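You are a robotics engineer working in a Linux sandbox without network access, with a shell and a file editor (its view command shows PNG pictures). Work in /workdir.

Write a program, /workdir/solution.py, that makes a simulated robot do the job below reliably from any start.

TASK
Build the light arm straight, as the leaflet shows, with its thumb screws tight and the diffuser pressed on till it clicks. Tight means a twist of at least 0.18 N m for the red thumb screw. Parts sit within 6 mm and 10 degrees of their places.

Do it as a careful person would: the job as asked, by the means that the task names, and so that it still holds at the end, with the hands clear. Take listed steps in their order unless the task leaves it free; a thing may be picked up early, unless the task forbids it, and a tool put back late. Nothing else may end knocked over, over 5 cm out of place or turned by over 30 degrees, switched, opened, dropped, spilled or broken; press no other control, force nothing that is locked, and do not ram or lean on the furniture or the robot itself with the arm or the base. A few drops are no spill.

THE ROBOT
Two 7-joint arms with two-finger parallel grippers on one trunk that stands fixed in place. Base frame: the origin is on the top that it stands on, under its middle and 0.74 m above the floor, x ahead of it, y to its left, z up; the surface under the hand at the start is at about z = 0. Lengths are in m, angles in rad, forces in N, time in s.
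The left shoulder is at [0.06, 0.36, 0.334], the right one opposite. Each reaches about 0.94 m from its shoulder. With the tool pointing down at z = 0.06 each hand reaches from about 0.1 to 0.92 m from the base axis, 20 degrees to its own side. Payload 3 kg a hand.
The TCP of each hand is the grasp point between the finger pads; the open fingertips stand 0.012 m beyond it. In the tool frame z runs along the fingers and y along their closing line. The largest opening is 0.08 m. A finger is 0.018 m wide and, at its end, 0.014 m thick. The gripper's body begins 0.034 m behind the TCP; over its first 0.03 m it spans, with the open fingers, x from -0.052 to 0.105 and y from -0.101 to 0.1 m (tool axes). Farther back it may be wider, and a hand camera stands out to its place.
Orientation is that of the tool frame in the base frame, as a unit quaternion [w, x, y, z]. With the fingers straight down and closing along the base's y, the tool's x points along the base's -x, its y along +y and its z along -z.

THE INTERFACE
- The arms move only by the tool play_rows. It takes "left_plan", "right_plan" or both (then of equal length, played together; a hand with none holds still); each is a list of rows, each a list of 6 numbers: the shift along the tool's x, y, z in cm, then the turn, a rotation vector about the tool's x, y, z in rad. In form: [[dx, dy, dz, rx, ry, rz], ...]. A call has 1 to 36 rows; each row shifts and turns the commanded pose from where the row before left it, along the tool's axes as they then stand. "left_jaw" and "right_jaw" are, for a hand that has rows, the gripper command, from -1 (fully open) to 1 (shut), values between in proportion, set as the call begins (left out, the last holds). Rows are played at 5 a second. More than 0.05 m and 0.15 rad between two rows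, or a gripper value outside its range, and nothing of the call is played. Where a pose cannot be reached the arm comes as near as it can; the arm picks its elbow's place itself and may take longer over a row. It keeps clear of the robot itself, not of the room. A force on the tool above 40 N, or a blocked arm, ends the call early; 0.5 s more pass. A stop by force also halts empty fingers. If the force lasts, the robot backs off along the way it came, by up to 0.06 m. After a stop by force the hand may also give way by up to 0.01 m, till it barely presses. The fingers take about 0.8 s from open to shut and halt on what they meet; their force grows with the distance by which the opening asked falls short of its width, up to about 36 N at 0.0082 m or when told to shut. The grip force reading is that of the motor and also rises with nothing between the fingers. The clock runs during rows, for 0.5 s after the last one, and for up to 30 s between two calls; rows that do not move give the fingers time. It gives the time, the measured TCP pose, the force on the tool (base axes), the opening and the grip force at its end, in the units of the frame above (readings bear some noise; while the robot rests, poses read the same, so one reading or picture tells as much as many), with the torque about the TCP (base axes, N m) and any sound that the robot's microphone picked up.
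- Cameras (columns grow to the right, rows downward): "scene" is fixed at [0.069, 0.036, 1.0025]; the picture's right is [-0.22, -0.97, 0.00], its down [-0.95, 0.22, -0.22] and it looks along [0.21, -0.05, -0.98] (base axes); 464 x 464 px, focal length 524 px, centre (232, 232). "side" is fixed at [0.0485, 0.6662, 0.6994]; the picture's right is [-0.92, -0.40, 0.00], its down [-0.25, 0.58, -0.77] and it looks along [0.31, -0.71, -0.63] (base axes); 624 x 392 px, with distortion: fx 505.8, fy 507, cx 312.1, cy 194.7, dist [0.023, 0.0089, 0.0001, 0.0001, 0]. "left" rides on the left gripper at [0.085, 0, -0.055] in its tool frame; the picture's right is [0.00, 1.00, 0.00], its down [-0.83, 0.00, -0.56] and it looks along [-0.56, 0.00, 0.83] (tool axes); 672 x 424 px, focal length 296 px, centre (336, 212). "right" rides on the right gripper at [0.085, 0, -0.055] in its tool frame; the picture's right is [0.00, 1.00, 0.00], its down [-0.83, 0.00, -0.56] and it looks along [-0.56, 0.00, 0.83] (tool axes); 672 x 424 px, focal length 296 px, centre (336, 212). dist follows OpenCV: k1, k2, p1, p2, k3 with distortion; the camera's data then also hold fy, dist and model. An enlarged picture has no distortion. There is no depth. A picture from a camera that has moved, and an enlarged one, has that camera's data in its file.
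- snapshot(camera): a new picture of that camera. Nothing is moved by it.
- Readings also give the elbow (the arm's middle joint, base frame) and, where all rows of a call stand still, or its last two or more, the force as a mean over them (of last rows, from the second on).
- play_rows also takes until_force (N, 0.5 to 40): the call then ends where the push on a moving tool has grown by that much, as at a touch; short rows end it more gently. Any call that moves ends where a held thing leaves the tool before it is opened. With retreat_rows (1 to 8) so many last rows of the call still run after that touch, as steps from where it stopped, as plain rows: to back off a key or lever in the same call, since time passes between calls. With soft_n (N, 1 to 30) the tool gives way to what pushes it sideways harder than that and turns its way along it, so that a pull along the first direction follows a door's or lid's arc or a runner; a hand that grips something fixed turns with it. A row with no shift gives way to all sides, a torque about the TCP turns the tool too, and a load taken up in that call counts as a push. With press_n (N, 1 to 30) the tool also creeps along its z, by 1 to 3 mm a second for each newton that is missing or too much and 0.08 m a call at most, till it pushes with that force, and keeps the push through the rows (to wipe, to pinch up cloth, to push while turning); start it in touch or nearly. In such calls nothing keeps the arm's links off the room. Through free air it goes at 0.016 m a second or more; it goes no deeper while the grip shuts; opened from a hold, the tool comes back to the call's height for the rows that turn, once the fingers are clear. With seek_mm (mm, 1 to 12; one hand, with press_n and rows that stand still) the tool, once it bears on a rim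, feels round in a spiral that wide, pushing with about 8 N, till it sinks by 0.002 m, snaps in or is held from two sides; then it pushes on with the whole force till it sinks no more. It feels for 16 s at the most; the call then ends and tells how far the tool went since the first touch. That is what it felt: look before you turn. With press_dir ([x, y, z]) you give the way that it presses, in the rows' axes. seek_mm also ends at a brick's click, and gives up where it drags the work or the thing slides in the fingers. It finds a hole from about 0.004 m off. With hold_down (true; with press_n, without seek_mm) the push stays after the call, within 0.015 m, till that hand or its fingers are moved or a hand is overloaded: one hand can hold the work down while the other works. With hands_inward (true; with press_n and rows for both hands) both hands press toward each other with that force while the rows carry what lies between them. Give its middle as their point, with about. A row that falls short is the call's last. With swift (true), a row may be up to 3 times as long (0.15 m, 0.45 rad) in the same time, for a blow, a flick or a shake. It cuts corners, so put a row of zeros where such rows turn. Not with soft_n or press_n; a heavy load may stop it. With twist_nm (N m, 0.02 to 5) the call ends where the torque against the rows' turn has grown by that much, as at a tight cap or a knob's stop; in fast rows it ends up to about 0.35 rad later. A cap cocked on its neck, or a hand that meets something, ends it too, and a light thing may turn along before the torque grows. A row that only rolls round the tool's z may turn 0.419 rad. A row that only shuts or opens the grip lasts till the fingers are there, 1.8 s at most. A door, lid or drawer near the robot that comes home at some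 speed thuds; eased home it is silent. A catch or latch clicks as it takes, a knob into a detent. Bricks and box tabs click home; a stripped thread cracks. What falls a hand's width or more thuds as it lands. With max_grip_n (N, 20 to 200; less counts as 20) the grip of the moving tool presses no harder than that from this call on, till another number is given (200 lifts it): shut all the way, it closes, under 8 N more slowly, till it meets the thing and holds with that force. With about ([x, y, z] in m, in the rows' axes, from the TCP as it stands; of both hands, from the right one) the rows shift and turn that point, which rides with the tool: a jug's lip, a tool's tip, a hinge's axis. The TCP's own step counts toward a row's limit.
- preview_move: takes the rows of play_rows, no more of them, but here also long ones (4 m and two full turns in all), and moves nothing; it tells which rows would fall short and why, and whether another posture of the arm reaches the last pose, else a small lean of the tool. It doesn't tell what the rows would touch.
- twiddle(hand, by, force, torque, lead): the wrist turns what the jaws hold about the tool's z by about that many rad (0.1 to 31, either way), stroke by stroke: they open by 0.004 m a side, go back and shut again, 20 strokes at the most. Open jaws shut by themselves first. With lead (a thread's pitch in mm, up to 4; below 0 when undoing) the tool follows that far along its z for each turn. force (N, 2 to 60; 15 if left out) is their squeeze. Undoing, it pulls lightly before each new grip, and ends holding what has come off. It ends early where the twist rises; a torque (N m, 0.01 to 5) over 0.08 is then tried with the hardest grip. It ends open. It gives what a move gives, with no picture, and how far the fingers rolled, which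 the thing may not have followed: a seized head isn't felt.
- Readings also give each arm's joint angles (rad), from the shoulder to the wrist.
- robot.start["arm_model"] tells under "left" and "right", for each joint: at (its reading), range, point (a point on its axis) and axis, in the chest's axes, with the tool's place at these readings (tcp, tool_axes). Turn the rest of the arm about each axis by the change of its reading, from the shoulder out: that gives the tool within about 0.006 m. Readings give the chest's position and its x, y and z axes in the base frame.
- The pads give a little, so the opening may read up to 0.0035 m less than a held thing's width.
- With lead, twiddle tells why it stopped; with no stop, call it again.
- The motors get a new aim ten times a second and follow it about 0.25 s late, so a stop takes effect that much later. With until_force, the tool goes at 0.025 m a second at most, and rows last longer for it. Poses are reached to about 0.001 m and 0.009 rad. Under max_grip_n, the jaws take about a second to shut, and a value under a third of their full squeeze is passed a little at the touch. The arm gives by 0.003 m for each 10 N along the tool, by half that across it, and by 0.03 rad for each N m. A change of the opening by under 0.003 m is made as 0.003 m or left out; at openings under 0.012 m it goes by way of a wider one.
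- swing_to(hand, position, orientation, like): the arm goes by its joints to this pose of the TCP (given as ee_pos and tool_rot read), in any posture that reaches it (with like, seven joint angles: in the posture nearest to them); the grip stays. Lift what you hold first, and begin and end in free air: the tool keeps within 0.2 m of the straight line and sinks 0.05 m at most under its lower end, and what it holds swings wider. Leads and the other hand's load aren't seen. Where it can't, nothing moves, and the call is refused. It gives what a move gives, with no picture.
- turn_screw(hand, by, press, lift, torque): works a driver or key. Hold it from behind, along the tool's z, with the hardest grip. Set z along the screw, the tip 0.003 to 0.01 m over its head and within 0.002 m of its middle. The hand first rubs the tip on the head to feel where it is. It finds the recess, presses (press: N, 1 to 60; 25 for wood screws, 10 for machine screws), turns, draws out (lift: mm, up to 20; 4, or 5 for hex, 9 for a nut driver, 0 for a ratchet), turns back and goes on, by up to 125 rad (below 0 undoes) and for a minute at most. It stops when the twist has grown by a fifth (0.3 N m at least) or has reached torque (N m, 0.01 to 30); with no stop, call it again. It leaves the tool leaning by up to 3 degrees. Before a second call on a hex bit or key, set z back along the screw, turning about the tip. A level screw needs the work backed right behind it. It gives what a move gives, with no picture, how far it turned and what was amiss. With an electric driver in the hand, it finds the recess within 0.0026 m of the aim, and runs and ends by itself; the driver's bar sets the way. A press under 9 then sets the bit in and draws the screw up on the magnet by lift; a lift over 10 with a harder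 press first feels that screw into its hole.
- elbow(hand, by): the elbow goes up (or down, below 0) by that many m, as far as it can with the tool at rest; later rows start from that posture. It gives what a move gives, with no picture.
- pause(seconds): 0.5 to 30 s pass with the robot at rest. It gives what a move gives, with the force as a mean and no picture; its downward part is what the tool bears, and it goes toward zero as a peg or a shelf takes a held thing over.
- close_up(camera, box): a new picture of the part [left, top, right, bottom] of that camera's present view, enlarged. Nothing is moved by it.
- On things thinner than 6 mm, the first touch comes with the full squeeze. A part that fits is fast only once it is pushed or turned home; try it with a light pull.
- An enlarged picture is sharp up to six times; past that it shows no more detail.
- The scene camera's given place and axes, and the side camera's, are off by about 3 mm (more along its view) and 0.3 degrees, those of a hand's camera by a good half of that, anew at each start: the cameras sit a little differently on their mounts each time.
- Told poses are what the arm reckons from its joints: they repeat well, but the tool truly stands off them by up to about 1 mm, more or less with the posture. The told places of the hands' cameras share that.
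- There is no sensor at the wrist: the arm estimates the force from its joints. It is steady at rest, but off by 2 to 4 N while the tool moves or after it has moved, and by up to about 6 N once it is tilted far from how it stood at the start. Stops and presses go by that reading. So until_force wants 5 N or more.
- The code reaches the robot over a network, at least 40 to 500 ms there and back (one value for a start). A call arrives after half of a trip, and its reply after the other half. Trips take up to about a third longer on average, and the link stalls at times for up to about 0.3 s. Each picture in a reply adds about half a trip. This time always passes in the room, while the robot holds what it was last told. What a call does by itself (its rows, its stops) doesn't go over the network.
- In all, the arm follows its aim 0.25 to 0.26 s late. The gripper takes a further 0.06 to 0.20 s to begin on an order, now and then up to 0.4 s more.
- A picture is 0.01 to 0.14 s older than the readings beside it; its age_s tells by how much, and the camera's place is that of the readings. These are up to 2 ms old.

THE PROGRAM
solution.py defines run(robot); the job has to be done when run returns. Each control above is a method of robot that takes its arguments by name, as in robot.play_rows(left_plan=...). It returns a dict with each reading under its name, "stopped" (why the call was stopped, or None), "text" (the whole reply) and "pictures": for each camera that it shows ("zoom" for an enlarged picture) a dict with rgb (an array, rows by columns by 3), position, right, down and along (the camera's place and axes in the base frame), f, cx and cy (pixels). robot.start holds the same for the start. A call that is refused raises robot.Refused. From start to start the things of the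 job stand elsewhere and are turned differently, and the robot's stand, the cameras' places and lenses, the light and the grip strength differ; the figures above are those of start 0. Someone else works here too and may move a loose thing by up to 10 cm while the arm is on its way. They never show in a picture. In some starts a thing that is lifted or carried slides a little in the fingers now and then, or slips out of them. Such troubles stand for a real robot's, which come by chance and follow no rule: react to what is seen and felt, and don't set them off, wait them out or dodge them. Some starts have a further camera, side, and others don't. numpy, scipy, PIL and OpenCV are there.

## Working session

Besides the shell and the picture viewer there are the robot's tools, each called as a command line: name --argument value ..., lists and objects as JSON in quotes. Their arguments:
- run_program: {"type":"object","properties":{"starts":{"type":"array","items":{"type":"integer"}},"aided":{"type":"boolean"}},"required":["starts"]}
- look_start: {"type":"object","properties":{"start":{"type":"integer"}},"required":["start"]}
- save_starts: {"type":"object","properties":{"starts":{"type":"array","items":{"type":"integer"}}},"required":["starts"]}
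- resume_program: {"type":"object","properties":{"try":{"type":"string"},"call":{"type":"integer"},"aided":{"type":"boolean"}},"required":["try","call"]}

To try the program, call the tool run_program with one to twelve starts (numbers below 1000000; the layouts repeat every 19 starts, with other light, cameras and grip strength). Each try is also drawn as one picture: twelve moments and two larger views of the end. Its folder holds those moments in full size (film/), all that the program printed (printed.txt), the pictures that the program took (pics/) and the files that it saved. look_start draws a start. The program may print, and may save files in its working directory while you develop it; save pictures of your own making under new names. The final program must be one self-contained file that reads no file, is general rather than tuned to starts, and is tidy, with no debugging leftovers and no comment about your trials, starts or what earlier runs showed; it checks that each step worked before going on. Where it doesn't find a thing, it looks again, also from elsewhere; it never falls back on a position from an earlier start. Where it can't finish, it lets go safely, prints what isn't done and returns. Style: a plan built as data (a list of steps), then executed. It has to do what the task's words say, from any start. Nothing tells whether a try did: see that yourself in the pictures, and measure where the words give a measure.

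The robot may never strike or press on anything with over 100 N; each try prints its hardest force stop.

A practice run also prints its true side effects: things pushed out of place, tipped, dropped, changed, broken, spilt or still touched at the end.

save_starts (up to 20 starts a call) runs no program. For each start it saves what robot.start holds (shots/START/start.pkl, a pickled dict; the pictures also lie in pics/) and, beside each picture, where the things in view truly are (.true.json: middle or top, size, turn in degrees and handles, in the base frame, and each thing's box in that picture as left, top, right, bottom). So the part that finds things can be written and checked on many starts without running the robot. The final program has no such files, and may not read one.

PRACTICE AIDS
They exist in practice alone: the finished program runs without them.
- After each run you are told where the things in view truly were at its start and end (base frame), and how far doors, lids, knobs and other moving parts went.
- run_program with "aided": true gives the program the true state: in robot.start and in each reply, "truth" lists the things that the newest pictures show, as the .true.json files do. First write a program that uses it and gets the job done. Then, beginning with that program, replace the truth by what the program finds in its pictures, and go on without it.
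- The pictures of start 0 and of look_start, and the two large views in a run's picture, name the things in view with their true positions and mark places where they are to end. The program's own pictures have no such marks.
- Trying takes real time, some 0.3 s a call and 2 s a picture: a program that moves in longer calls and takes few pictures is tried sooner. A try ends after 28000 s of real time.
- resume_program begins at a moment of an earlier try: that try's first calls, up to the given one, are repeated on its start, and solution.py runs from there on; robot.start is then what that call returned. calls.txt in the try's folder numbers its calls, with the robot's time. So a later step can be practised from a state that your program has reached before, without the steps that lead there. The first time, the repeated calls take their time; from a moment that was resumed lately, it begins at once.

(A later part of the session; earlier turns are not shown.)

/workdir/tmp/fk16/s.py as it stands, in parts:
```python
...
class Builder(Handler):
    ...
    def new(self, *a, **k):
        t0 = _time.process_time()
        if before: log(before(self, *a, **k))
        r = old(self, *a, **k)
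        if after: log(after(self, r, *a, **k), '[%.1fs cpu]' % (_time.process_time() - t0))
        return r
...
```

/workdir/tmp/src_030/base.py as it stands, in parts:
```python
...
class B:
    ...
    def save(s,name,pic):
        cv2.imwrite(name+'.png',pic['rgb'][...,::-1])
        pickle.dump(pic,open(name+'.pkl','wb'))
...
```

```bash
cd /workdir && sed -n 900,1500p solution.py
```

```text
    """Moves the arms clear of the room and of each other, and keeps track of them and of what they hold."""

    def __init__(self, robot, world):
        self.robot, self.world = robot, world
        self.reading, self.heard = dict(robot.start), ""
        self.aim = {hand: self.tool(hand) for hand in HANDS}
        self.held, self.hold, self.gauge = dict.fromkeys(HANDS), dict.fromkeys(HANDS), dict.fromkeys(HANDS)
        self.parked = {hand: min(postures(hand, PARKED[hand]), key=discomfort) for hand in HANDS}
        self.dice, self.failures = np.random.default_rng(0), 0
        self.start_afresh()

    def start_afresh(self):
        """Forgets the postures that were refused and the poses that were not reached."""
        self.refused, self.unreached = {hand: [] for hand in HANDS}, {hand: [] for hand in HANDS}

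    def whim(self):
        """A random cost, so that a step that has failed is tried in another way."""
        return 0.5 * min(self.failures, 6) * self.dice.random()

    def tool(self, hand):
        w, x, y, z = self.reading[hand + "_tool_rot"]
        return pose(self.reading[hand + "_ee_pos"], Rotation.from_quat([x, y, z, w]).as_matrix())

    def joints(self, hand):
        return np.array(self.reading[hand + "_joint angles"])

    def opening(self, hand):
        return self.reading[hand + "_gripper_width"]

    def solids(self, camera):
        """What this camera can see of the arms, as (piece, pose) pairs: of its own hand, only the fingers."""
        return [pair for hand in HANDS for pair in link_solids(hand, self.joints(hand))
                + hand_solids(self.tool(hand), self.opening(hand))[:4 if hand == camera else None]]

    def call(self, control, **arguments):
        reply = getattr(self.robot, control)(**arguments)
        self.reading.update(reply)
        self.heard = " ".join(line for line in reply["text"].splitlines() if line.startswith("heard"))
        for hand in HANDS:
            if thing := self.held[hand]:
                thing.T = self.tool(hand) @ self.hold[hand]
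                if self.opening(hand) < MM or f"({hand} hand): the held thing left" in (reply["stopped"] or ""):
                    self.take(hand, None)
                    self.aim = {side: self.tool(side) for side in HANDS}
                    self.world.forget(thing)
                    self.jaws(hand, 0.02)
                    raise Trouble(f"the {thing.kind.name} slipped out of the {hand} hand")
        return reply

    def take(self, hand, thing):
        """Notes that the hand holds this thing where it now is, or nothing."""
        self.held[hand], self.gauge[hand] = thing, self.opening(hand)
        self.hold[hand] = inv(self.tool(hand)) @ thing.T if thing else None

    def note_hold(self, thing):
        for hand in HANDS:
            if self.held[hand] is thing:
                self.take(hand, thing)

    def clearance(self, hand, Q, other, with_hand=True):
        """For each posture, the least distance to the room, to the arm itself and to the other arm."""
        frames = link_frames(hand, Q)
        centres = balls(frames)
        chosen = (BALL_LINK >= 3) & (with_hand | (BALL_LINK < 8))
        C, R = centres[:, chosen], BALL_RADIUS[chosen]
        if with_hand and self.held[hand]:
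            load = apply(self.hold[hand], self.held[hand].kind.extremes)
            load = np.einsum("nij,bj->nbi", frames[:, 8, :3, :3], load) + frames[:, None, 8, :3, 3]
            C, R = np.concatenate([C, load], 1), np.concatenate([R, np.zeros(load.shape[1])])
        gaps = [box_distance(C, (-0.25, -0.08, 0), (0.03, 0.08, 1.4)),
                box_distance(C, (0, -0.035, 0), (0.08, 0.035, 0.104)), box_distance(C, (-1, 0.66, 0), (2, 2, 1.0))]
        if self.world.leaflet:
            far, right = self.world.room
            gaps += [C[..., 2] - CLUTTER_TOP + 0.012, self.world.leaflet.distance(C), far - C[..., 0],
                     C[..., 1] - right, box_distance(C, (far - 0.25, -2, 0.73), (2, 2, 2))]
        else:
            gaps += [box_distance(C, (0.42, -1, 0), (2, 1, LEAFLET_TOP)), C[..., 2] - CLUTTER_TOP, C[..., 1] + 0.54,
                     box_distance(C, (0.44, -2, 0.73), (2, 2, 2))]
        least = (np.min(gaps, axis=0) - R).min(1)
        theirs = balls(link_frames(OTHER[hand], other))[0]
        apart = np.linalg.norm(C[:, :, None] - theirs, axis=-1) - R[:, None] - BALL_RADIUS
        outer, inner = BALL_LINK >= 6, BALL_LINK <= 2
        own = (np.linalg.norm(centres[:, outer, None] - centres[:, None, inner], axis=-1)
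               - BALL_RADIUS[outer, None] - BALL_RADIUS[inner] - 0.02)
        across = (np.linalg.norm(centres[:, BALL_LINK == 8, None] - theirs[inner], axis=-1)
                  - BALL_RADIUS[BALL_LINK == 8, None] - BALL_RADIUS[inner] - 0.01)
        return np.min([least, apart.min((1, 2)), own.min((1, 2)), across.min((1, 2))], axis=0)

    def postures(self, hand, poses, other=None, alone=False, roll=0.0):
        """Good postures for a hover pose and for close poses that the tool goes on to, and their cost; or None.

        The other arm is taken to stand as given, else to be parked (alone), else to stay where it is.
        """
        if other is None:
            other = self.parked[OTHER[hand]] if alone else self.joints(OTHER[hand])
        if alone and any(within(gap(poses[-1], T), 0.015, 0.2) for T in self.unreached[hand][-5:]):
            return None
        options = [easy(postures(hand, T), roll) for T in poses]
        if not all(len(Q) for Q in options):
            return None
        chains = [options[-1]]
        for Q in options[-2::-1]:
            chains.insert(0, Q[cKDTree(Q).query(chains[0])[1]])
        chains = np.stack(chains, 1)
        cost = discomfort(chains).mean(1)
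        good = np.abs(np.diff(chains, axis=1)).max((1, 2), initial=0) < 0.9
        for q in self.refused[hand]:
            good &= np.abs(chains - q).max(2).min(1) > 0.2
        order = cost + 0.1 * np.linalg.norm(chains[:, 0] - self.joints(hand), axis=1)
        for _ in range(12):
            if not good.any():
                break
            best = np.where(good, order, np.inf).argmin()
            chain = chains[best]
            if (self.clearance(hand, chain[:1], other)[0] > 0.006
                    and self.clearance(hand, chain, other, with_hand=False).min() > 0.012):
                return chain, cost[best]
            good &= np.abs(chains[:, -1] - chain[-1]).max(1) > 0.25
        return None

    def passable(self, hand, a, b, ends):
        """Whether a swing from posture a to b stays clear. Near the whole way's ends it may come as close as they."""
        Q = np.linspace(a, b, int(np.abs(b - a).max() / 0.04) + 3)
        P = link_frames(hand, Q)[:, 8, :3, 3]
        along = unit(P[-1] - P[0])
        astray = np.linalg.norm(
            P - P[0] - np.clip((P - P[0]) @ along, 0, np.linalg.norm(P[-1] - P[0]))[:, None] * along, axis=1)
        if astray.max() > 0.15 or P[:, 2].min() < min(P[0, 2], P[-1, 2]) - 0.035:
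            return False
        needed = np.min([np.minimum(0.025, room - 0.003 + 0.04 * np.linalg.norm(Q - q, axis=1))
                         for q, room in ends], axis=0)
        other = self.joints(OTHER[hand])
        return all((self.clearance(hand, Q[k::4], other) > needed[k::4]).all()
                   for k in (2, 0, 1, 3)[:len(Q)] if k < len(Q))

    def path(self, hand, goal, detour):
        """Postures through which the arm can swing to the goal, about a detour off the direct way; or None."""
        start = self.joints(hand)
        ends = [(q, self.clearance(hand, q[None], self.joints(OTHER[hand]))[0]) for q in (start, goal)]
        if not detour and self.passable(hand, start, goal, ends):
            return [goal]
        branches = [[[start]], [[goal]]]
        for attempt in range(400):
            via = start + (goal - start) * self.dice.uniform(0.2, 0.8)
            via = np.clip(via + self.dice.normal(0, 0.06 + detour + 0.003 * attempt, 7), EASY_LOW, EASY_HIGH)
            via[5] = max(via[5], 0.2, abs(via[4]) - 1.2)
            if self.clearance(hand, via[None], self.joints(OTHER[hand]))[0] < 0.025:
                continue
            links = []
            for ways in branches:
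                nearest = sorted(ways, key=lambda way: np.linalg.norm(way[-1] - via) + len(way))[:3]
                links.append(next((way for way in nearest if self.passable(hand, way[-1], via, ends)), None))
                if links[-1]:
                    ways.append(links[-1] + [via])
            if all(links):
                return links[0][1:] + [via] + links[1][::-1]
        return None

    def swing_once(self, hand, q, T, halvings=3):
        """Swings the arm to posture q, which has the tool at T. False if that is refused even in short stretches."""
        x, y, z, w = Rotation.from_matrix(T[:3, :3]).as_quat().tolist()
        try:
            reply = self.call("swing_to", hand=hand, position=T[:3, 3].tolist(), orientation=[w, x, y, z],
                              like=q.tolist())
        except self.robot.Refused:
            half = (self.joints(hand) + q) / 2
            return (halvings > 0 and self.swing_once(hand, half, tool_at(hand, half), halvings - 1)
                    and self.swing_once(hand, q, T, halvings - 1))
        self.aim[hand] = self.tool(hand) if reply["stopped"] else T
        if reply["stopped"]:
            raise Trouble(f"the {hand} arm was stopped: {reply['stopped']}")
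        return True

    def swing(self, hand, q, T):
        """Takes the arm through free air to posture q, which has the tool at T. False if there is no way."""
        for detour in (0, 0.05, 0.25):
            way = self.path(hand, q, detour)
            if way is None:
                return False
            if all(self.swing_once(hand, via, tool_at(hand, via)) for via in way[:-1]) and self.swing_once(hand, q, T):
                return True
        return False

    def go(self, hand, poses, roll=0.0):
        """Takes the tool to the first pose, in a posture from which it can go on to the others. False if it can't."""
        self.lift(hand)
        for _ in range(3):
            found = self.postures(hand, poses, roll=roll)
            if found is None:
                break
            first = found[0][0], poses[0]
            if (self.swing(hand, *first)
                    or self.swing(hand, self.parked[hand], PARKED[hand]) and self.swing(hand, *first)):
                rows = rows_through(poses, 0.03)
                if not rows or "every row is in reach" in self.robot.preview_move(**{hand + "_plan": rows})["text"]:
                    return True
            self.refused[hand].append(found[0][-1])
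        self.unreached[hand].append(poses[-1])
        return False

    def line(self, hand, T, step=0.025, via=(), **options):
        """Moves the tool straight to T. True if something stopped it on the way."""
        reply = self.call("play_rows", **{hand + "_plan": rows_through([self.aim[hand], *via, T], step)}, **options)
        short = bool(reply["stopped"]) or gap(self.tool(hand), T)[0] > 0.008
        self.aim[hand] = self.tool(hand) if short else T
        return short

    def lift(self, hand):
        if self.aim[hand][2, 3] < HOVER - 0.008:
            self.line(hand, above(self.aim[hand]), step=0.012)

    def shift(self, hand, by, step=0.025, **options):
        return self.line(hand, moved(self.aim[hand], by), step, **options)

    def settle(self, hand, T, away=None, slack=0.45 * MM):
        """Comes to T anew till the tool reads T. The arm passes over small steps, so each try starts a little off."""
        aim, away = T, -T[:3, 2] if away is None else away
        for _ in range(4):
            if within(gap(self.tool(hand), T), slack, 20 * slack):
                return
            if self.line(hand, aim, via=[moved(aim, 2.5 * MM * away)]):
                raise Trouble(f"the {hand} hand met something")
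            aim = moved(aim, (T - self.tool(hand))[:3, 3] / 2)

    def jaws(self, hand, opening, **options):
        command = float(np.clip(1 - opening / 0.04, -1, 1))
        return self.call("play_rows", **{hand + "_plan": [[0.0] * 6], hand + "_jaw": command}, **options)

    def park(self, hand):
        """Takes a hand out of the way. One that holds something stays low, so that nothing can fall far."""
        places = [WAITING[hand], PARKED[hand]] if self.held[hand] else [PARKED[hand]]
        if not any(gap(self.tool(hand), T)[0] < 0.01 or self.go(hand, [T]) for T in places):
            raise Trouble(f"the {hand} arm finds no way to its parking place")

    def use(self, hand):
        self.park(OTHER[hand])


def rows_between(A, B, step):
    distance, angle = gap(A, B)
    count = int(np.clip(np.ceil(max(distance / step, angle / 0.1)), 1, 36))
    swivel = rotvec(A[:3, :3].T @ B[:3, :3]) / count
    stride = A[:3, :3].T @ (B[:3, 3] - A[:3, 3]) / count
    return [[*(100 * rot(-k * swivel) @ stride).tolist(), *swivel.tolist()] for k in range(count)]


def rows_through(poses, step):
    return [row for a, b in zip(poses, poses[1:]) for row in rows_between(a, b, step)]


# ---------------------------------------------------------------- looking
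FLAT = dict(shift=(0.02, 0.02, 0.1 * MM), tilt=(0.001, 0.001, 0.1))
TABLE_HALVES = [np.array([[x, side * y, 0] for x in (0.1, 0.58) for y in (-0.06, 0.42)]) for side in (1, -1)]
LOOKOUTS = [(hand, tool_down([x, side * y, 0.3], side * heading)) for x, y, heading in (
    (0.35, 0.12, 0), (0.3, 0.0, -1.6), (0.35, 0.36, 0), (0.3, 0.05, 3.1), (0.36, 0.3, 1.6))
    for hand, side in (("left", 1), ("right", -1))]


def slides(T, tool):
    """Poses that a thing may have slid to from T between the pads."""
    return [tool @ pose([x, 0, z]) @ turn(y=angle) @ inv(tool) @ T
            for x, z, angle in product((-6 * MM, 0, 6 * MM), (0, 5 * MM), (-0.3, 0, 0.3))]


class Eyes:
    """Finds and measures things with the cameras, allowing for how each one really sits on its mount."""

    def __init__(self, robot, arms, world):
        self.robot, self.arms, self.world = robot, arms, world
        self.lens, self.told, self.grey = {}, {}, {}
        self.error = {camera: np.eye(4) for camera in ("scene",) + HANDS}

    def carrier(self, camera):
        return np.eye(4) if camera == "scene" else self.arms.tool(camera)

    def expected(self, camera, carrier):
        """The geometry of the camera's whole view with its hand at that pose."""
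        return View(self.lens[camera], carrier @ self.error[camera] @ self.told[camera], self.grey[camera])

    def hiders(self, camera, *without):
        return self.world.solids(without) + self.arms.solids(camera)

    def view(self, camera, points=None, border=0.0):
        """A new picture, enlarged to show these points with a border round them."""
        self.arms.call("pause", seconds=0.5)
        if camera not in self.lens:
            picture = self.lens[camera] = self.robot.snapshot(camera=camera)["pictures"][camera]
            self.told[camera] = inv(self.carrier(camera)) @ camera_pose(picture)
< truncated lines 289-297 >
...0) - span) / 2, 0, size - span)
        box = np.round([*low, *(low + span)]).astype(int).tolist()
        picture = self.robot.close_up(camera=camera, box=box)["pictures"]["zoom"]
        told = self.told[camera]
        view = View(picture, camera_pose(picture) @ inv(told) @ self.error[camera] @ told, self.grey[camera])
        if self.world.leaflet:
            bare = view.mask(self.world.board.solids) & ~view.mask(self.hiders(camera), 5)
            if bare.mean() > 0.15:
                self.grey[camera] = np.median(picture["rgb"][bare], axis=0)
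        return View(picture, view.camera, self.grey[camera])

    def calibrate(self, hand):
        """Learns from the pads of its open hand where a camera really sits."""
        self.arms.jaws(hand, 0.08)
        kind = pads(self.arms.opening(hand))
        for heading in (0, 0.8, -0.8):
            if not self.arms.go(hand, [tool_down(PARKED[hand][:3, 3] - [0.12, 0, 0.02], heading)]):
                continue
            view = self.view(hand, apply(self.arms.tool(hand), kind.corners), 8 * MM)
            T = self.arms.tool(hand)
            for reach in (7 * MM, 3 * MM):
                T, share = fit(view, kind, T, (), reach, (3 * MM,) * 3, (0.001,) * 3)
            if share > 0.5:
                self.error[hand] = inv(T) @ self.arms.tool(hand) @ self.error[hand]
                return self.arms.park(hand)
        raise Trouble(f"the {hand} camera does not see its fingers")

    def find_board(self):
        """Finds the board, which carries the grip and the screw holder, and the leaflet behind it."""
        for camera in ("scene", "scene") + HANDS:
            if camera != "scene":
                self.arms.use(camera)
                self.arms.go(camera, [tool_down([0.32, 0, 0.42], 0)])
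            view = self.view(camera, np.vstack(TABLE_HALVES) if camera == "scene" else None)
            hiders = self.arms.solids(camera)
            plate = find_plate(view, (0.24, 0.54), (0.2, 0.5), np.radians(np.arange(-6, 7, 2)))
            T = moved(plate @ turn(z=-np.pi / 2) @ pose(-BOARD.middle * [1, 1, 0]), BOARD_TOP * UP)
            self.grey[camera] = np.median(view.picture["rgb"][view.mask(Thing(BOARD, T).solids)], axis=0)
            view = View(view.picture, view.camera, self.grey[camera])
            T, share = fit(view, BOARD, T, hiders, 8 * MM, **FLAT)
            foot = find_plate(view, (0.06, 0.42), plate[0, 3] + np.array([0.15, 0.3]),
                              np.radians(np.arange(-12, 13, 2)))
            foot, foot_share = fit(view, LEAFLET, foot @ pose([-0.03, 0, 0]), hiders, 10 * MM, **FLAT)
            if share > 0.4 and foot_share > 0.15:
                self.world.set_board(T)
                self.world.built, self.world.leaflet = [Thing(GRIP, T)], Thing(LEAFLET, foot)
                return camera
        raise Trouble("the board and the leaflet are not to be seen")

    def measure_grip(self, camera):
        """Measures the grip from close by, and makes the camera that found the board agree."""
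        world, grip = self.world, self.world.built[0]
        for hand, heading in (("left", 0), ("left", -1.5), ("right", 0), ("right", 1.5)):
            self.arms.use(hand)
            if not self.arms.go(hand, [tool_down(grip.middle * [1, 1, 0] + [-0.02, 0, HOVER], heading)]):
                continue
            view = self.view(hand, grip.points, 15 * MM)
            T = grip.T
            for reach in (12 * MM, 6 * MM, 2 * MM):
                T, share = fit(view, GRIP, T, self.hiders(hand, grip), reach,
                               (0.02, 0.02, 0.5 * MM), (0.002, 0.002, 0.1))
            if share > 0.5:
                level = pose([*T[:2, 3], BOARD_TOP]) @ turn(z=yaw_of(T))
                change = level @ inv(grip.T)
                if camera == "scene":
                    self.error[camera] = change @ self.error[camera]
                grip.T, world.leaflet.T = T, change @ world.leaflet.T
                return world.set_board(level)
        raise Trouble("the hand grip is not in its cradle")

    def survey(self):
        """Brings the loose things up to date, from above and, for any that are missing, with the hands' cameras."""
        world = self.world
        for hand in HANDS:
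            self.arms.park(hand)
        held = [thing for thing in world.loose if thing in self.arms.held.values()]
        known, world.loose = [thing for thing in world.loose if thing not in held], list(held)
        for half in TABLE_HALVES:
            world.search(self.view("scene", half), self.hiders("scene"))
        for old in known[:]:
            for i, new in enumerate(world.loose):
                if new.kind is old.kind and new not in held and old.distance(new.points).max() < 7 * MM:
                    world.loose[i] = old if old.inspected else new
                    known.remove(old)
                    break
        for old in known:
            if world.missing(old.kind):
                world.loose.append(old)
        for hand, tool in LOOKOUTS:
            if any(world.missing(kind) for kind in PARTS) and not self.arms.held[hand]:
                self.arms.use(hand)
                if self.arms.go(hand, [tool]):
                    world.search(self.view(hand), self.hiders(hand))

    def recognise(self, hand, thing):
        """Finds out anew how a loose thing lies, if the hand's camera sees it near where it was."""
        view = self.view(hand, thing.points, 15 * MM)
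        hiders = self.hiders(hand, thing)
        maps = self.world.maps(view, hiders)
        score, T = self.world.identify(view, maps, thing.kind, view.project(thing.middle), hiders, [thing.T])
        if score >= SURE:
            thing.T, thing.inspected = T, True
        return score >= SURE

    def vantages(self, thing):
        """Hands and tool poses for a look at a thing, best first: unhidden, in an easy posture, from a telling side."""
        options, points = [], thing.points[::9]
        others = self.world.solids([thing])
        length = thing.T[:3, 2 if thing.kind is SCREW else 0] * (thing.kind is not DIFFUSER)
        slant = 0.8 if thing.kind is SCREW else 0
        for heading in np.arange(12) * np.pi / 6:
            way = np.array([np.cos(heading), np.sin(heading), 0])
            for ahead, cost in ((0.04, 0), (0, 0.3), (0.08, 0.7), (-0.04, 1)):
                tool = tool_down(thing.middle * [1, 1, 0] - ahead * way + (HOVER + 0.005) * UP, heading)
                view = self.expected("left", tool)
                cost += 6 * hidden(view, points, in_the_way(view, thing.kind, thing.T, others), 2 * MM).mean()
                cost += 2 * (abs(way @ length) - slant) ** 2 + self.arms.whim()
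                options += [(cost + found[1], hand, tool) for hand in HANDS
                            if not self.arms.held[hand] and (found := self.arms.postures(hand, [tool], alone=True))]
        return [option[1:] for option in sorted(options, key=lambda option: option[0])]

    def inspect(self, thing):
        """Measures a loose thing and its near neighbours from close by."""
        tried = []
        for hand, tool in self.vantages(thing):
            if len(tried) == 2:
                break
            if any(gap(tool, other)[1] < 0.8 for other in tried):
                continue
            self.arms.use(hand)
            if not self.arms.go(hand, [tool]):
                continue
            if self.recognise(hand, thing):
                whole = self.expected(hand, tool)
                for other in self.world.loose:
                    if (not other.inspected and thing.distance(other.points).min() < 0.04
                            and whole.shows(whole.project(other.points)).all()):
                        self.recognise(hand, other)
                return
            tried.append(tool)
        self.world.forget(thing)
        raise Trouble(f"the {thing.kind.name} is no longer where it was")

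    def refit(self, hand, thing, reach=3 * MM, tilt=(0.004, 0.004, 0.03)):
        """Measures a thing whose pose is nearly known. False if it is not there."""
        view = self.view(hand, thing.points, 2 * reach)
        terms = self.hiders(hand, thing), reach, (reach, reach, reach / 3), tilt
        jointed = thing in self.world.built
        T, share = best_fit(view, thing.kind, [thing.T], *terms, jointed=jointed)
        if share < 0.78:
            beside = [moved(thing.T, reach * np.array([np.cos(a), np.sin(a), 0])) for a in np.arange(6) * np.pi / 3]
            second = best_fit(view, thing.kind, beside, *terms, jointed=jointed)
            T, share = max((T, share + 0.05), second, key=lambda pair: pair[1])
        if share > 0.45:
            thing.T = T
            self.arms.note_hold(thing)
        return share > 0.45

    def see_held(self, hand):
        """Measures how a thing sits in the hand. False if it can't be made out."""
        thing, tool = self.arms.held[hand], self.arms.tool(hand)
        view = self.view(hand, thing.points, 10 * MM)
        if abs(self.arms.opening(hand) - self.arms.gauge[hand]) > 3.5 * MM:
            return False
        spindle = thing.kind is SCREW and abs(thing.T[:3, 2] @ tool[:3, 1]) < 0.7
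        axes = frame((0, 0, 0), thing.T[:3, 2], np.cross(tool[:3, 1], thing.T[:3, 2])) if spindle else tool
        terms = (self.arms.solids(hand), 4 * MM, (4 * MM, MM, 4 * MM), (0.02, 0.2, 0.3 if spindle else 0.02),
                 axes[:3, :3])
        T, share = best_fit(view, thing.kind, [thing.T], *terms)
        if share < 0.65:
            T, share = max((T, share + 0.1), best_fit(view, thing.kind, slides(thing.T, tool), *terms),
                           key=lambda pair: pair[1])
        if share > 0.4:
            thing.T = T
            self.arms.note_hold(thing)
        return share > 0.4

    def see_offered(self, hand, thing):
        """Measures where the thing that the other hand holds is, as this hand reckons it. False if it isn't there."""
        view = self.view(hand, thing.points, 8 * MM)
        terms = self.arms.solids(hand), 5 * MM, (2 * MM,) * 3, (0.02, 0.02, 0.3 if thing.kind is SCREW else 0.02)
        T, share = best_fit(view, thing.kind, [thing.T], *terms, thing.T[:3, :3])
        if share < 0.65:
            T, share = best_fit(view, thing.kind, slides(thing.T, self.arms.tool(OTHER[hand])), *terms, thing.T[:3, :3])
        if share > 0.4:
            thing.T = T
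            self.arms.note_hold(thing)
        return share > 0.4


# ---------------------------------------------------------------- grasps
MOST_LEAN = 0.8
LEAST_SPREAD = 1.53
WIDE, NARROW = 14 * MM, 7 * MM
STEP_BACK = pose([0, 0, -0.06])
FINGERTIP = 13.5 * MM
DETOUR = {"direct": 0.0, "hand over": 1.5, "set aside": 5.0}


@dataclass(eq=False)
class Grasp:
    """The tool's pose in the frame of a thing that it holds, and the width between the pads."""
    tool: np.ndarray
    width: float
    cost: float = 0.0


@dataclass
class Visit:
    """A pose for a hand close to the table, with the opening that it has room for."""
    hand: str
    tool: np.ndarray
    opening: float
    cost: float
    grasp: Grasp


@dataclass
class Goal:
    """The poses at which a thing may be put, how far the tool may lean there, and how far it must be able to roll."""
    poses: list
    lean: float
    roll: float = 0.0


def lean_of(tool):
    return np.arccos(np.clip(-tool[2, 2], -1, 1))


def strain(grasp, tool):
    return grasp.cost + 2 * lean_of(tool) ** 2


def carried(tool, thing, before):
    """A tool pose that was meant for a thing as it lay before, for the thing as it lies now."""
    now = frame(thing.T[:3, 3], thing.T[:3, 2], before[:3, 0]) if thing.kind in (SCREW, DIFFUSER) else thing.T
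    return now @ inv(before) @ tool


def spun(T, count=12):
    return [T @ turn(z=k * 2 * np.pi / count) for k in range(count)]


def pinches(kind, up):
    """Where a thing can be pinched, in mm: middle, closing line, width, how far past the TCP the middle lies; cost."""
    level = np.arctan2(up[1], up[0]) + np.pi / 2
    all_round = [np.array([np.cos(a), np.sin(a), 0]) for a in level + np.arange(6) * np.pi / 6]
    if kind is SCREW:
        for across in all_round if abs(up[2]) > 0.9 else all_round[:1]:
            yield (0, 0, -6), across, 25.4, (7, 3, 9.5), 0
            for z in (-26, -24, -22):
                yield (0, 0, z), across, 10, (4, 6, 8), 0.1 * (z + 26)
        yield (0, 0, -6), UP, 12, (18.5,), 0
    elif kind is DIFFUSER:
        for across in all_round:
            yield (0, 0, 5.6), across, 48, (8.2, 6.5, 10.5), 0
    elif kind is LAMP:
        for a in np.radians([0, -25, 25, -50, 50]):
            yield (0, 0, 7), np.array([np.sin(a), np.cos(a), 0]), 46, (7.3, 9.5, 13.3), 0.3 * abs(a)
        yield (-36, 0, 12.5), np.array([0, 1, 0]), 16, (6, 9), 0.6
    else:
        for x in np.array([0, -0.5, 0.5, -1, 1]) * (kind.fork / MM - 18):
            yield (x, 0, 8.75), np.array([0, 1, 0]), 15.4, (6, 8.5, 11.5), 0.015 * abs(x)
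            yield (x, 0, 8.75), UP, 17.5, (7, 9), 0.015 * abs(x)


def grasps(kind, up, least_spread=0.0, most_spread=MOST_LEAN):
    """The grasps on a thing that come at it within these angles of a direction in its frame."""
    for middle, closing, width, depths, cost in pinches(kind, up):
        first = -UP if abs(closing[2]) < 0.5 else unit(up[2] * UP - up + 1e-6)
        for angle in np.radians(np.arange(0, 360, 10)):
            z = rot(closing * angle) @ first
            if least_spread <= np.arccos(np.clip(-z @ up, -1, 1)) <= most_spread:
                for side in (1, -1):
                    for rank, depth in enumerate(depths):
                        tool = frame((np.array(middle) - depth * z) * MM, z, np.cross(side * closing, z))
                        knob_hidden = kind is SCREW and tool[2, 0] < -0.5 and middle[2] < -KNOB / MM
                        yield Grasp(tool, width * MM, cost + 0.15 * rank + 0.8 * knob_hidden)


def clears_itself(kind, grasp):
    return hand_distance(grasp.tool, grasp.width + 4 * MM, kind.points) > 1.4 * MM


def leeway(tool, opening, thing):
    """How near the hand comes to the thing that it has come for, on its way down to this pose."""
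    return min(hand_distance(moved(tool, height * way_up(tool)), opening, thing.points)
               for height in np.arange(0, 25, 4) * MM)


def hands_fit(a, b):
    """Whether two hands have room to hold a thing with these grasps at once."""
    return all(hand_distance(one.tool, one.width + spare, hand_points(other.tool, other.width + spare)) > 2 * MM
               and hand_distance(one.tool, one.width, apply(other.tool, BODY_POINTS)) > 8 * MM
               for one, other in ((a, b), (b, a)) for spare in (0, WIDE))


class Planner:
    """Works out how to take, pass on and put down things."""

    def __init__(self, arms, world):
        self.arms, self.world = arms, world

    def ground_gap(self, tool, opening):
        P = hand_points(tool, opening)
```

```bash
cd /workdir && ls runs/033_start121/film runs/033_start121/pics | head -40; python3 -c "
from PIL import Image
a=Image.open('runs/033_start121/film.png').crop((230,770,420,870)).resize((1330,700),Image.LANCZOS)
b=Image.open('runs/033_start126/film.png').crop((230,770,420,870)).resize((1330,700),Image.LANCZOS)
c=Image.new('RGB',(1330,1400)); c.paste(a,(0,0)); c.paste(b,(0,700)); c.save('tmp/cmp121.png')"
```

```text
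runs/033_start121/film:
00_0s.png
01_49s.png
02_96s.png
03_169s.png
04_262s.png
05_407s.png
06_563s.png
07_734s.png
08_968s.png
09_1232s.png
10_1551s.png
11_1887s.png

runs/033_start121/pics:
000_left.json
000_left.png
000_right.json
000_right.png
000_scene.json
000_scene.png
000_side.json
000_side.png
007_left.json
007_left.png
008_zoom.json
008_zoom.png
014_right.json
014_right.png
015_zoom.json
015_zoom.png
019_scene.json
019_scene.png
020_zoom.json
020_zoom.png
024_zoom.json
024_zoom.png
028_zoom.json
028_zoom.png
030_zoom.json
```

View /workdir/tmp/cmp121.png

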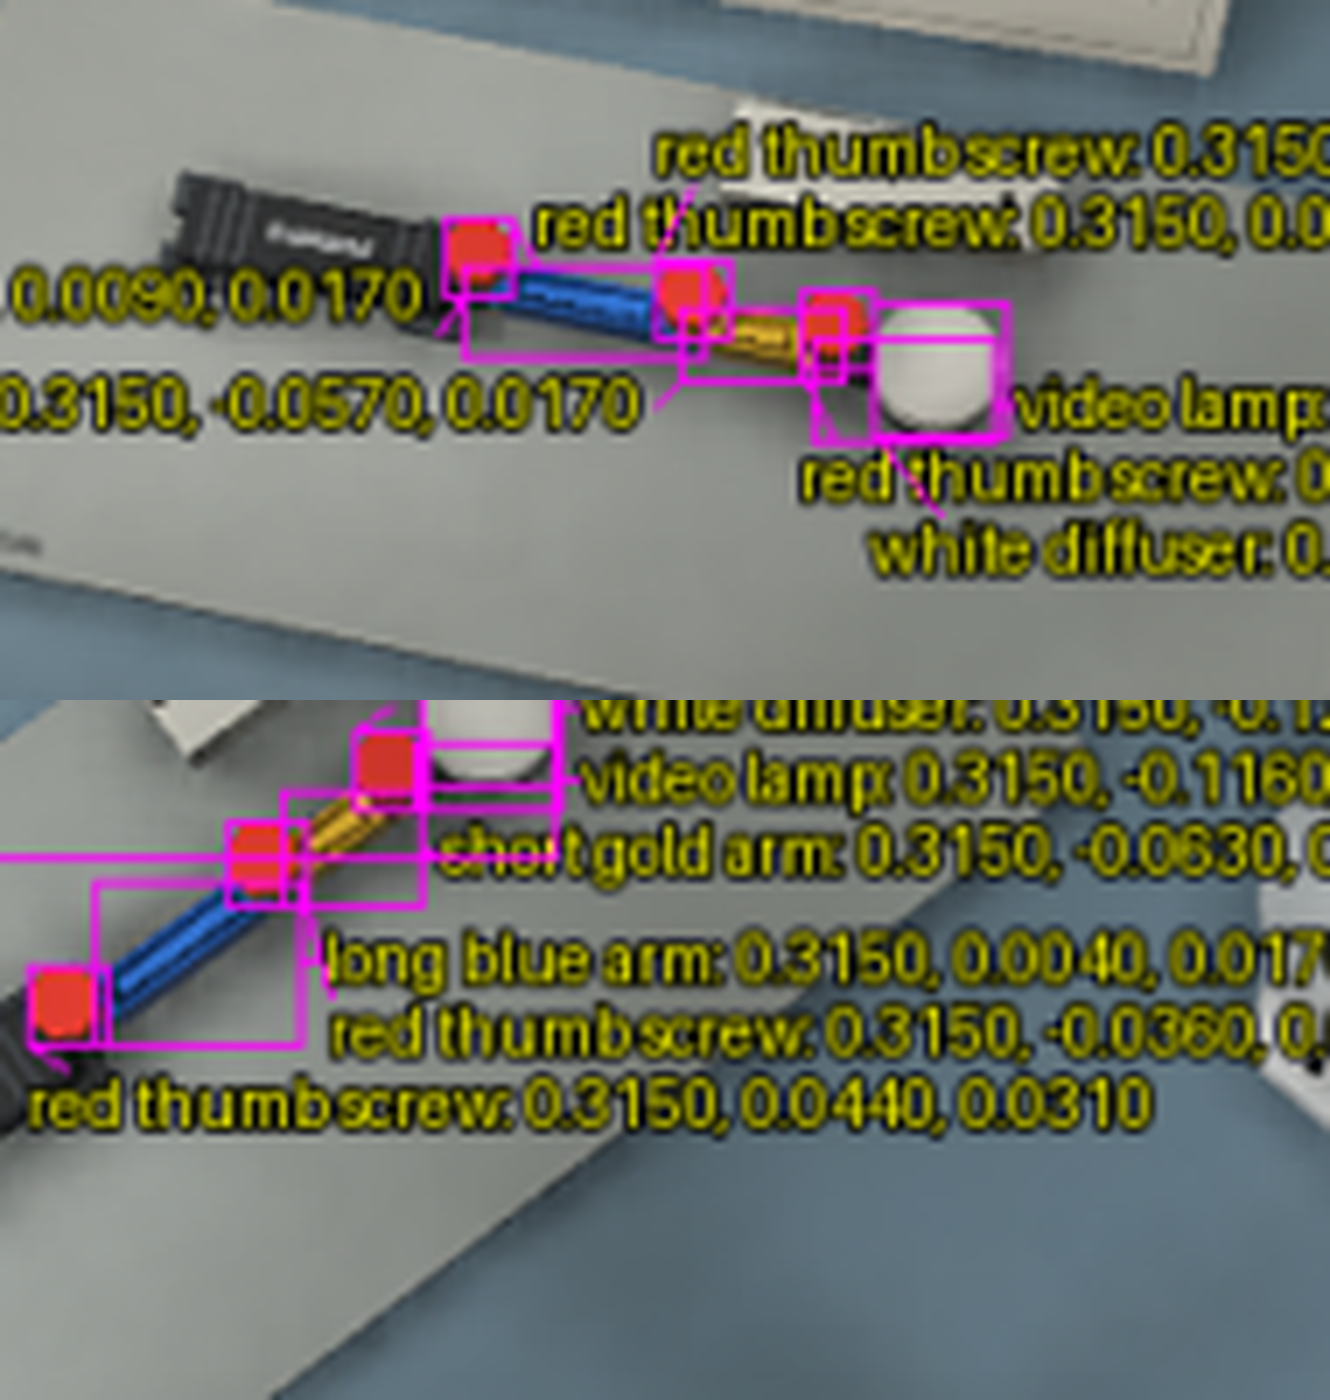

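```bash
cd /workdir && sed -n 1500,1830p solution.py
```

```text
        P = hand_points(tool, opening)
        return (P[:, 2] - self.world.ground(P, 2 * MM)).min()

    def off_ground(self, tool, opening, most):
        """The pose raised, by this much at most, till the fingertips are clear of the ground."""
        return moved(tool, np.clip(1.7 * MM - self.ground_gap(tool, opening), 0, most) * UP)

    def room(self, tool, opening, without):
        """How near the hand comes to the ground, and to other things, on its way down to this pose."""
        world = self.world
        others = np.vstack([thing.points for thing in world.things(without) if thing not in self.arms.held.values()])
        P, ground = hand_points(tool, opening), self.ground_gap(tool, opening)
        least = min(world.leaflet.distance(P).min() - 2 * MM, world.mounts.distance(P).min() - 4 * MM)
        for height in (0, 8 * MM, 16 * MM, 28 * MM, 40 * MM):
            if min(ground, least) > 0:
                least = min(least, hand_distance(moved(tool, height * way_up(tool)), opening, others))
        return ground, least

    def visits(self, hands, tool, grasp, thing, roll=0.0):
        """The ways in which these hands can come to a pose from above."""
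        for spare, cost in ((WIDE, 0), (NARROW, 0.4)):
            ground, least = self.room(tool, grasp.width + spare, [thing])
            if ground > 1.2 * MM and least > (4 if cost == 0 else 1.5) * MM:
                cost += strain(grasp, tool) + (2 * MM / least) ** 2 + (1 * MM / ground) ** 2
                return [Visit(hand, tool, grasp.width + spare, cost + 0.5 * found[1] + self.arms.whim(), grasp)
                        for hand in hands
                        if (found := self.arms.postures(hand, [above(tool), tool], alone=True, roll=roll))]
        return []

    def placing(self, hands, thing, grasp, goal, enough=7, drop=0.0):
        """The best way to bring a thing that is held so to its goal, or to this drop above it at most; or None."""
        found = []
        for tool in sorted((T @ grasp.tool for T in goal.poses), key=lambda tool: tool[0, 0]):
            if lean_of(tool) <= goal.lean and len(found) < enough:
                found += self.visits(hands, self.off_ground(tool, grasp.width + WIDE, drop), grasp, thing, goal.roll)
        return min(found, key=lambda visit: visit.cost, default=None)

    def taking_over(self, giver, thing, grasp, goal, offered=False):
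        """The grasp with which the other hand can take a held thing over and bring it to its goal, or None.

        A thing that is already offered has to be within that hand's reach where it is.
        """
        up = goal.poses[0][2, :3]
        options = [other for other in grasps(thing.kind, -grasp.tool[:3, 2], LEAST_SPREAD, np.pi)
                   if -other.tool[:3, 2] @ up >= np.cos(goal.lean)
                   and (thing.kind not in (SCREW, LAMP) or abs(other.tool[:3, 1] @ grasp.tool[:3, 1]) > 0.95)]
        for other in sorted(options, key=lambda other: other.cost + 3 * np.arccos(min(1, -other.tool[:3, 2] @ up))):
            way_in = [thing.T @ other.tool @ STEP_BACK, thing.T @ other.tool]
            if (hands_fit(grasp, other) and clears_itself(thing.kind, other)
                    and (not offered or self.arms.postures(OTHER[giver], way_in))
                    and self.placing([OTHER[giver]], thing, other, goal, 1)):
                return other
        return None

    def onward(self, visit, thing, goal, route):
        """What it costs to go on from a pick by this route, or None."""
        if route == "direct":
            place = self.placing([visit.hand], thing, visit.grasp, goal, 2)
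            return place and place.cost
        if route == "hand over":
            other = self.taking_over(visit.hand, thing, visit.grasp, goal)
            if not (other and self.meeting(visit.hand, visit.grasp, other)):
                return None
            return 0.5 + other.cost + 3 * lean_of(goal.poses[0] @ other.tool)
        return 0.5

    def descents(self, tool, grasp, thing):
        """The visits to a pose round a thing on which the open fingers get past the thing itself."""
        if not clears_itself(thing.kind, grasp) or leeway(tool, grasp.width + WIDE, thing) < MM:
            return []
        return [replace(visit, cost=visit.cost + (1.5 * MM / spare) ** 2)
                for visit in self.visits(HANDS, tool, grasp, thing)
                if (spare := leeway(tool, visit.opening, thing)) > MM]

    def picking(self, thing, goal):
        """The best way to pick a thing up, in view of what is to become of it; or None."""
        up, options = thing.T[2, :3], []
        for grasp in grasps(thing.kind, up):
            slope = np.arcsin(grasp.tool[:3, 1] @ up)
            for righted in (0, slope / 2, slope) if thing.kind is SCREW and 0.1 < abs(slope) < 0.4 else (0,):
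                options.append((Grasp(grasp.tool, grasp.width, grasp.cost + 4 * abs(righted)),
                                thing.T @ grasp.tool @ turn(x=righted)))
        options.sort(key=lambda option: strain(*option))
        best, least, visits = None, np.inf, {}
        for route, detour in DETOUR.items() if goal else [("set aside", 0)]:
            rated = 0
            for grasp, tool in options:
                if strain(grasp, tool) + detour + 0.9 > least or rated >= 12:
                    break
                lean = goal and lean_of(goal.poses[0] @ grasp.tool)
                if route == "direct" and lean > goal.lean or route == "hand over" and lean < LEAST_SPREAD - goal.lean:
                    continue
                if grasp not in visits:
                    visits[grasp] = self.descents(tool, grasp, thing)
                for visit in visits[grasp]:
                    if (rest := self.onward(visit, thing, goal, route)) is not None:
                        rated += 1
                        if visit.cost + detour + rest < least:
                            best, least = visit, visit.cost + detour + rest
        return best

    def dragging(self, thing):
        """How shut fingers can bear on a thing's top and draw it into the open: a visit and a shift; or None."""
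        world, P, options = self.world, thing.points + 2 * MM * UP, []
        around = world.things([thing]) + [world.mounts, world.leaflet]
        spot = apply(thing.T, [0, 0, -30 * MM if thing.kind is SCREW else 8 * MM])
        spot[2] = thing.points[np.linalg.norm((P - spot)[:, :2], axis=1) < 8 * MM, 2].max() + FINGERTIP

        def space(shift, others):
            return min(other.distance(P + shift).min() for other in others)

        def remoteness(shift):
            return max(np.linalg.norm(thing.middle + shift - world.board.middle), 0.2)

        shut, tightest = Grasp(np.eye(4), 0), min(space(0, around + [world.board]), MM) - 0.5 * MM
        for heading, length in product(np.arange(12) * np.pi / 6, (0.03, 0.06)):
            way = np.array([np.cos(heading), np.sin(heading), 0])
            if any(space(part * length * way, around + [world.board]) < tightest for part in np.linspace(0.2, 1, 5)):
                continue
            gain = 40 * (min(space(length * way, around), 0.06) - remoteness(length * way))
            for tool in [T for lean in (0, 0.3, 0.6) for T in spun(frame(spot, -UP - np.tan(lean) * way, way), 4)]:
                if leeway(moved(tool, MM * UP), 0, thing) > MM:
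                    options += [(visit.cost - gain, visit, length * way)
                                for visit in self.visits(HANDS, tool, shut, thing)
                                if self.visits([visit.hand], moved(tool, length * way), shut, thing)]
        return min(options, key=lambda option: option[0])[1:] if options else None

    def meeting(self, giver, grasp, other):
        """Poses for the giving hand at which the other one can take over, best first."""
        a, b = grasp.tool[:3, 2], other.tool[:3, 2]
        downs = ([unit(a + b)] if a @ b > -0.875
                 else [side * unit(np.cross(grasp.tool[:3, 1], a - b)) for side in (1, -1)])
        headings = (np.pi / 2 if giver == "left" else -np.pi / 2) + np.radians([0, -25, 25, -50, 50])
        options = []
        for down, height, heading, bias in product(downs, (0.15, 0.22), headings, (0, -0.3, 0.3)):
            between = frame((grasp.tool[:3, 3] + other.tool[:3, 3]) / 2, down, a - b)
            T = tool_down([self.world.board.middle[0], 0, height], heading) @ turn(y=bias) @ inv(between)
            give, take = T @ grasp.tool, T @ other.tool
            first = self.arms.postures(giver, [give, give @ STEP_BACK], alone=True)
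            second = first and self.arms.postures(OTHER[giver], [take @ STEP_BACK, take], other=first[0][0])
            if second:
                options.append((first[1] + second[1] + 10 * height + self.arms.whim(), give))
        return [give for _, give in sorted(options, key=lambda option: option[0])]

    def free_places(self, thing):
        """Places on even ground, away from other things, from the leaflet and from where the light arm grows."""
        world, radius = self.world, thing.kind.radius
        P = np.mgrid[0.18:0.46:0.015, -0.33:0.33:0.015, 0:1].reshape(3, -1).T
        line = apply(world.board.T, np.linspace([0, 0, 0], [0.23, 0, 0], 24))
        others = np.vstack([other.points[::5] for other in world.things([thing])])
        free = np.minimum(cKDTree(others[:, :2]).query(P[:, :2])[0],
                          cKDTree(line[:, :2]).query(P[:, :2])[0] - 0.025) - radius
        good = (np.abs(world.inside_board(P)) > radius + 4 * MM) & (world.leaflet.distance(P) > 0.12) & (free > 0.012)
        merit = (np.minimum(free, 0.04) - 0.07 * np.linalg.norm(P - [0.29, 0, 0], axis=1)
                 - 0.3 * np.maximum(0.25 - P[:, 0], 0))
        P[:, 2] = world.ground(P)
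        places = []
        for p in P[good][np.argsort(-merit[good])]:
            if all(np.linalg.norm(p - q) > 0.04 for q in places):
                places.append(p)
        return places

    def setting_aside(self, hand, thing, grasp):
        """How to put a held thing on a free place, lying as nearly as it will by itself as the hand allows; or None."""
        up, ups = -grasp.tool[:3, 2], thing.kind.ups
        if thing.kind is SCREW:
            side = up + 0.1 * grasp.tool[:3, 0]
            ups = apply(turn(z=np.arctan2(side[1], side[0])), ups[:3])
        nearest = max(ups, key=lambda axis: axis @ up)
        lean = np.arccos(min(1, nearest @ up))
        for drop, angle in product((2.5 * MM, 12 * MM), (min(lean, MOST_LEAN - 0.02), min(lean, MOST_LEAN) / 2, 0)):
            axis, found = rot(unit(np.cross(up, nearest)) * angle) @ up, []
            for place in self.free_places(thing):
                goal = Goal([thing.kind.lying(axis, yaw, place) for yaw in np.arange(8) * np.pi / 4], MOST_LEAN)
                if len(found) < 4 and (visit := self.placing([hand], thing, grasp, goal, 8, drop)):
                    found.append((visit.cost + 0.3 * len(found), visit))
            if found:
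                return min(found, key=lambda pair: pair[0])[1]
        return None


# ---------------------------------------------------------------- handling
RUN_UP = 25 * MM


def need(condition, complaint, kind=Trouble):
    if not condition:
        raise kind(complaint)


class Handler:
    """Picks things up, passes them on and puts them down."""

    def __init__(self, robot):
        self.world = World()
        self.arms = Arms(robot, self.world)
        self.eyes = Eyes(robot, self.arms, self.world)
        self.planner = Planner(self.arms, self.world)

    def holder_of(self, thing):
        return next((hand for hand in HANDS if self.arms.held[hand] is thing), None)

    def present_grasp(self, hand):
        return Grasp(inv(self.arms.hold[hand]), self.arms.opening(hand) + 0.5 * MM)

    @contextmanager
    def over(self, hand, tool, roll=0.0):
        """Brings the hand above a pose, and lifts it again whatever happens there."""
        self.arms.use(hand)
        need(self.arms.go(hand, [above(tool), tool], roll), f"the {hand} arm finds no way there")
        try:
            yield
        finally:
            self.arms.lift(hand)

    def approach(self, hand, tool, slack=0.7 * MM):
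        """Moves carefully to a pose where nothing should be in the way."""
        need(not self.arms.line(hand, tool, until_force=10), f"the {hand} hand met something")
        self.arms.settle(hand, tool, slack=slack)

    def lower(self, hand, tool, force):
        """Moves down to a pose or to a touch, and tells how far above the pose the tool ended."""
        self.arms.line(hand, tool, step=0.004, until_force=force)
        return self.arms.tool(hand)[2, 3] - tool[2, 3]

    def set_down(self, hand, tool):
        """Lowers a held thing, the last bit slowly, and tells how far above the pose the tool ended."""
        if not self.arms.line(hand, moved(tool, 4 * MM * way_up(tool)), step=0.004, until_force=8):
            self.arms.line(hand, moved(tool, -0.7 * MM * UP), step=0.001, until_force=8)
        return self.arms.tool(hand)[2, 3] - tool[2, 3]

    def grip(self, hand, thing, grasp):
        arms, opening = self.arms, self.arms.opening(hand)
        arms.jaws(hand, 0, max_grip_n=20 if thing.kind is DIFFUSER else 200)
        if not -4 * MM < arms.opening(hand) - grasp.width < 2 * MM:
            arms.jaws(hand, opening)
            raise Trouble(f"the {hand} hand did not get hold of the {thing.kind.name}")
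        thing.T = arms.tool(hand) @ inv(grasp.tool)
        arms.take(hand, thing)

    def release(self, hand, opening):
        self.arms.take(hand, None)
        self.arms.jaws(hand, opening)

    def pick(self, thing, goal):
        """Picks a thing up, unless a last look or a neighbour in the way calls for a new plan."""
        near = [other for other in self.world.loose if thing.distance(other.points).min() < 0.04]
        if not all(other.inspected for other in near):
            self.eyes.inspect(thing)
        visit = self.planner.picking(thing, goal)
        if visit is None:
            others = [other for other in near if other is not thing]
            if others and goal:
                return self.set_aside(min(others, key=lambda other: thing.distance(other.points).min()))
            return self.drag(thing)
        hand, before = visit.hand, thing.T
        with self.over(hand, visit.tool):
            self.arms.jaws(hand, visit.opening)
            need(self.eyes.refit(hand, thing, tilt=(0.05, 0.05, 0.1)) or self.eyes.recognise(hand, thing),
                 f"the {thing.kind.name} is no longer where it was")
            tool = self.planner.off_ground(carried(visit.tool, thing, before), visit.opening, 3 * MM)
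            if (not within(gap(tool, visit.tool), 8 * MM, 0.13)
                    or min(self.planner.room(tool, visit.opening, [thing])) < 0.5 * MM):
                return
            self.arms.line(hand, above(tool))
            self.approach(hand, tool)
            self.grip(hand, thing,
                      Grasp(inv(thing.T) @ carried(before @ visit.grasp.tool, thing, before), visit.grasp.width))
            thing.inspected = False
            self.draw_out(hand, thing)
            tool = self.arms.aim[hand]
            caught = self.arms.line(hand, above(tool), step=0.012, until_force=8)
            if caught or not self.eyes.see_held(hand):
                self.set_down(hand, tool)
                self.release(hand, max(visit.opening, self.arms.opening(hand) + NARROW))
                raise Trouble(f"the {thing.kind.name} " + ("is caught" if caught else f"sat badly in the {hand} hand"))

    def draw_out(self, hand, thing):
        """Slides a gripped part clear of the open joint. Lifted while it reaches into that, it would take all along."""
        base = self.world.built[-1]
        if thing.kind.plug is not None and base.kind.fork is not None:
            joint = base.hole(base.kind.fork)[:3, 3]
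            if np.linalg.norm((thing.points - joint)[:, :2], axis=1).min() < 12 * MM:
                self.arms.shift(hand, RUN_UP * unit((thing.middle - joint) * [1, 1, 0]), step=0.003, until_force=15)

    def drag(self, thing):
        """Draws a thing that no hand can grip into the open."""
        found = self.planner.dragging(thing)
        need(found, f"no hand can get at the {thing.kind.name}")
        (visit, shift), before = found, thing.middle
        hand = visit.hand
        with self.over(hand, visit.tool):
            self.arms.jaws(hand, 0)
            need(self.eyes.refit(hand, thing, tilt=(0.05, 0.05, 0.1)),
                 f"the {thing.kind.name} is no longer where it was")
            tool = moved(visit.tool, thing.middle - before)
            self.approach(hand, moved(tool, 2 * MM * UP))
            self.arms.shift(hand, shift, step=0.004, press_n=7, press_dir=(-tool[2, :3]).tolist())
            thing.T, thing.inspected = moved(thing.T, shift), False

    def put(self, visit):
        hand = visit.hand
        thing = self.arms.held[hand]
        with self.over(hand, visit.tool):
            before = thing.T
            seen = self.eyes.see_held(hand)
            tool = (visit.tool @ inv(self.arms.tool(hand)) @ inv(carried(np.eye(4), thing, before))
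                    @ self.arms.tool(hand))
            self.arms.line(hand, above(tool))
            need(self.set_down(hand, tool) < 4.5 * MM or not seen,
                 f"something lies where the {thing.kind.name} should go")
            self.release(hand, visit.opening if seen else max(visit.opening, 0.04))

    def put_aside(self, hand):
        visit = self.planner.setting_aside(hand, self.arms.held[hand], self.present_grasp(hand))
        need(visit, f"there is no free place for the {self.arms.held[hand].kind.name}")
        self.put(visit)

    def set_aside(self, thing):
        for _ in range(4):
            self.pick(thing, None)
            if hand := self.holder_of(thing):
                return self.put_aside(hand)
        raise Trouble(f"the {thing.kind.name} can't be made out")

    def hand_over(self, giver, goal):
        arms, taker, thing = self.arms, OTHER[giver], self.arms.held[giver]
        other = self.planner.taking_over(giver, thing, self.present_grasp(giver), goal)
        arms.use(giver)
        meetings = self.planner.meeting(giver, self.present_grasp(giver), other)
        if not any(arms.go(giver, [give, give @ STEP_BACK]) for give in meetings[:3]):
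```

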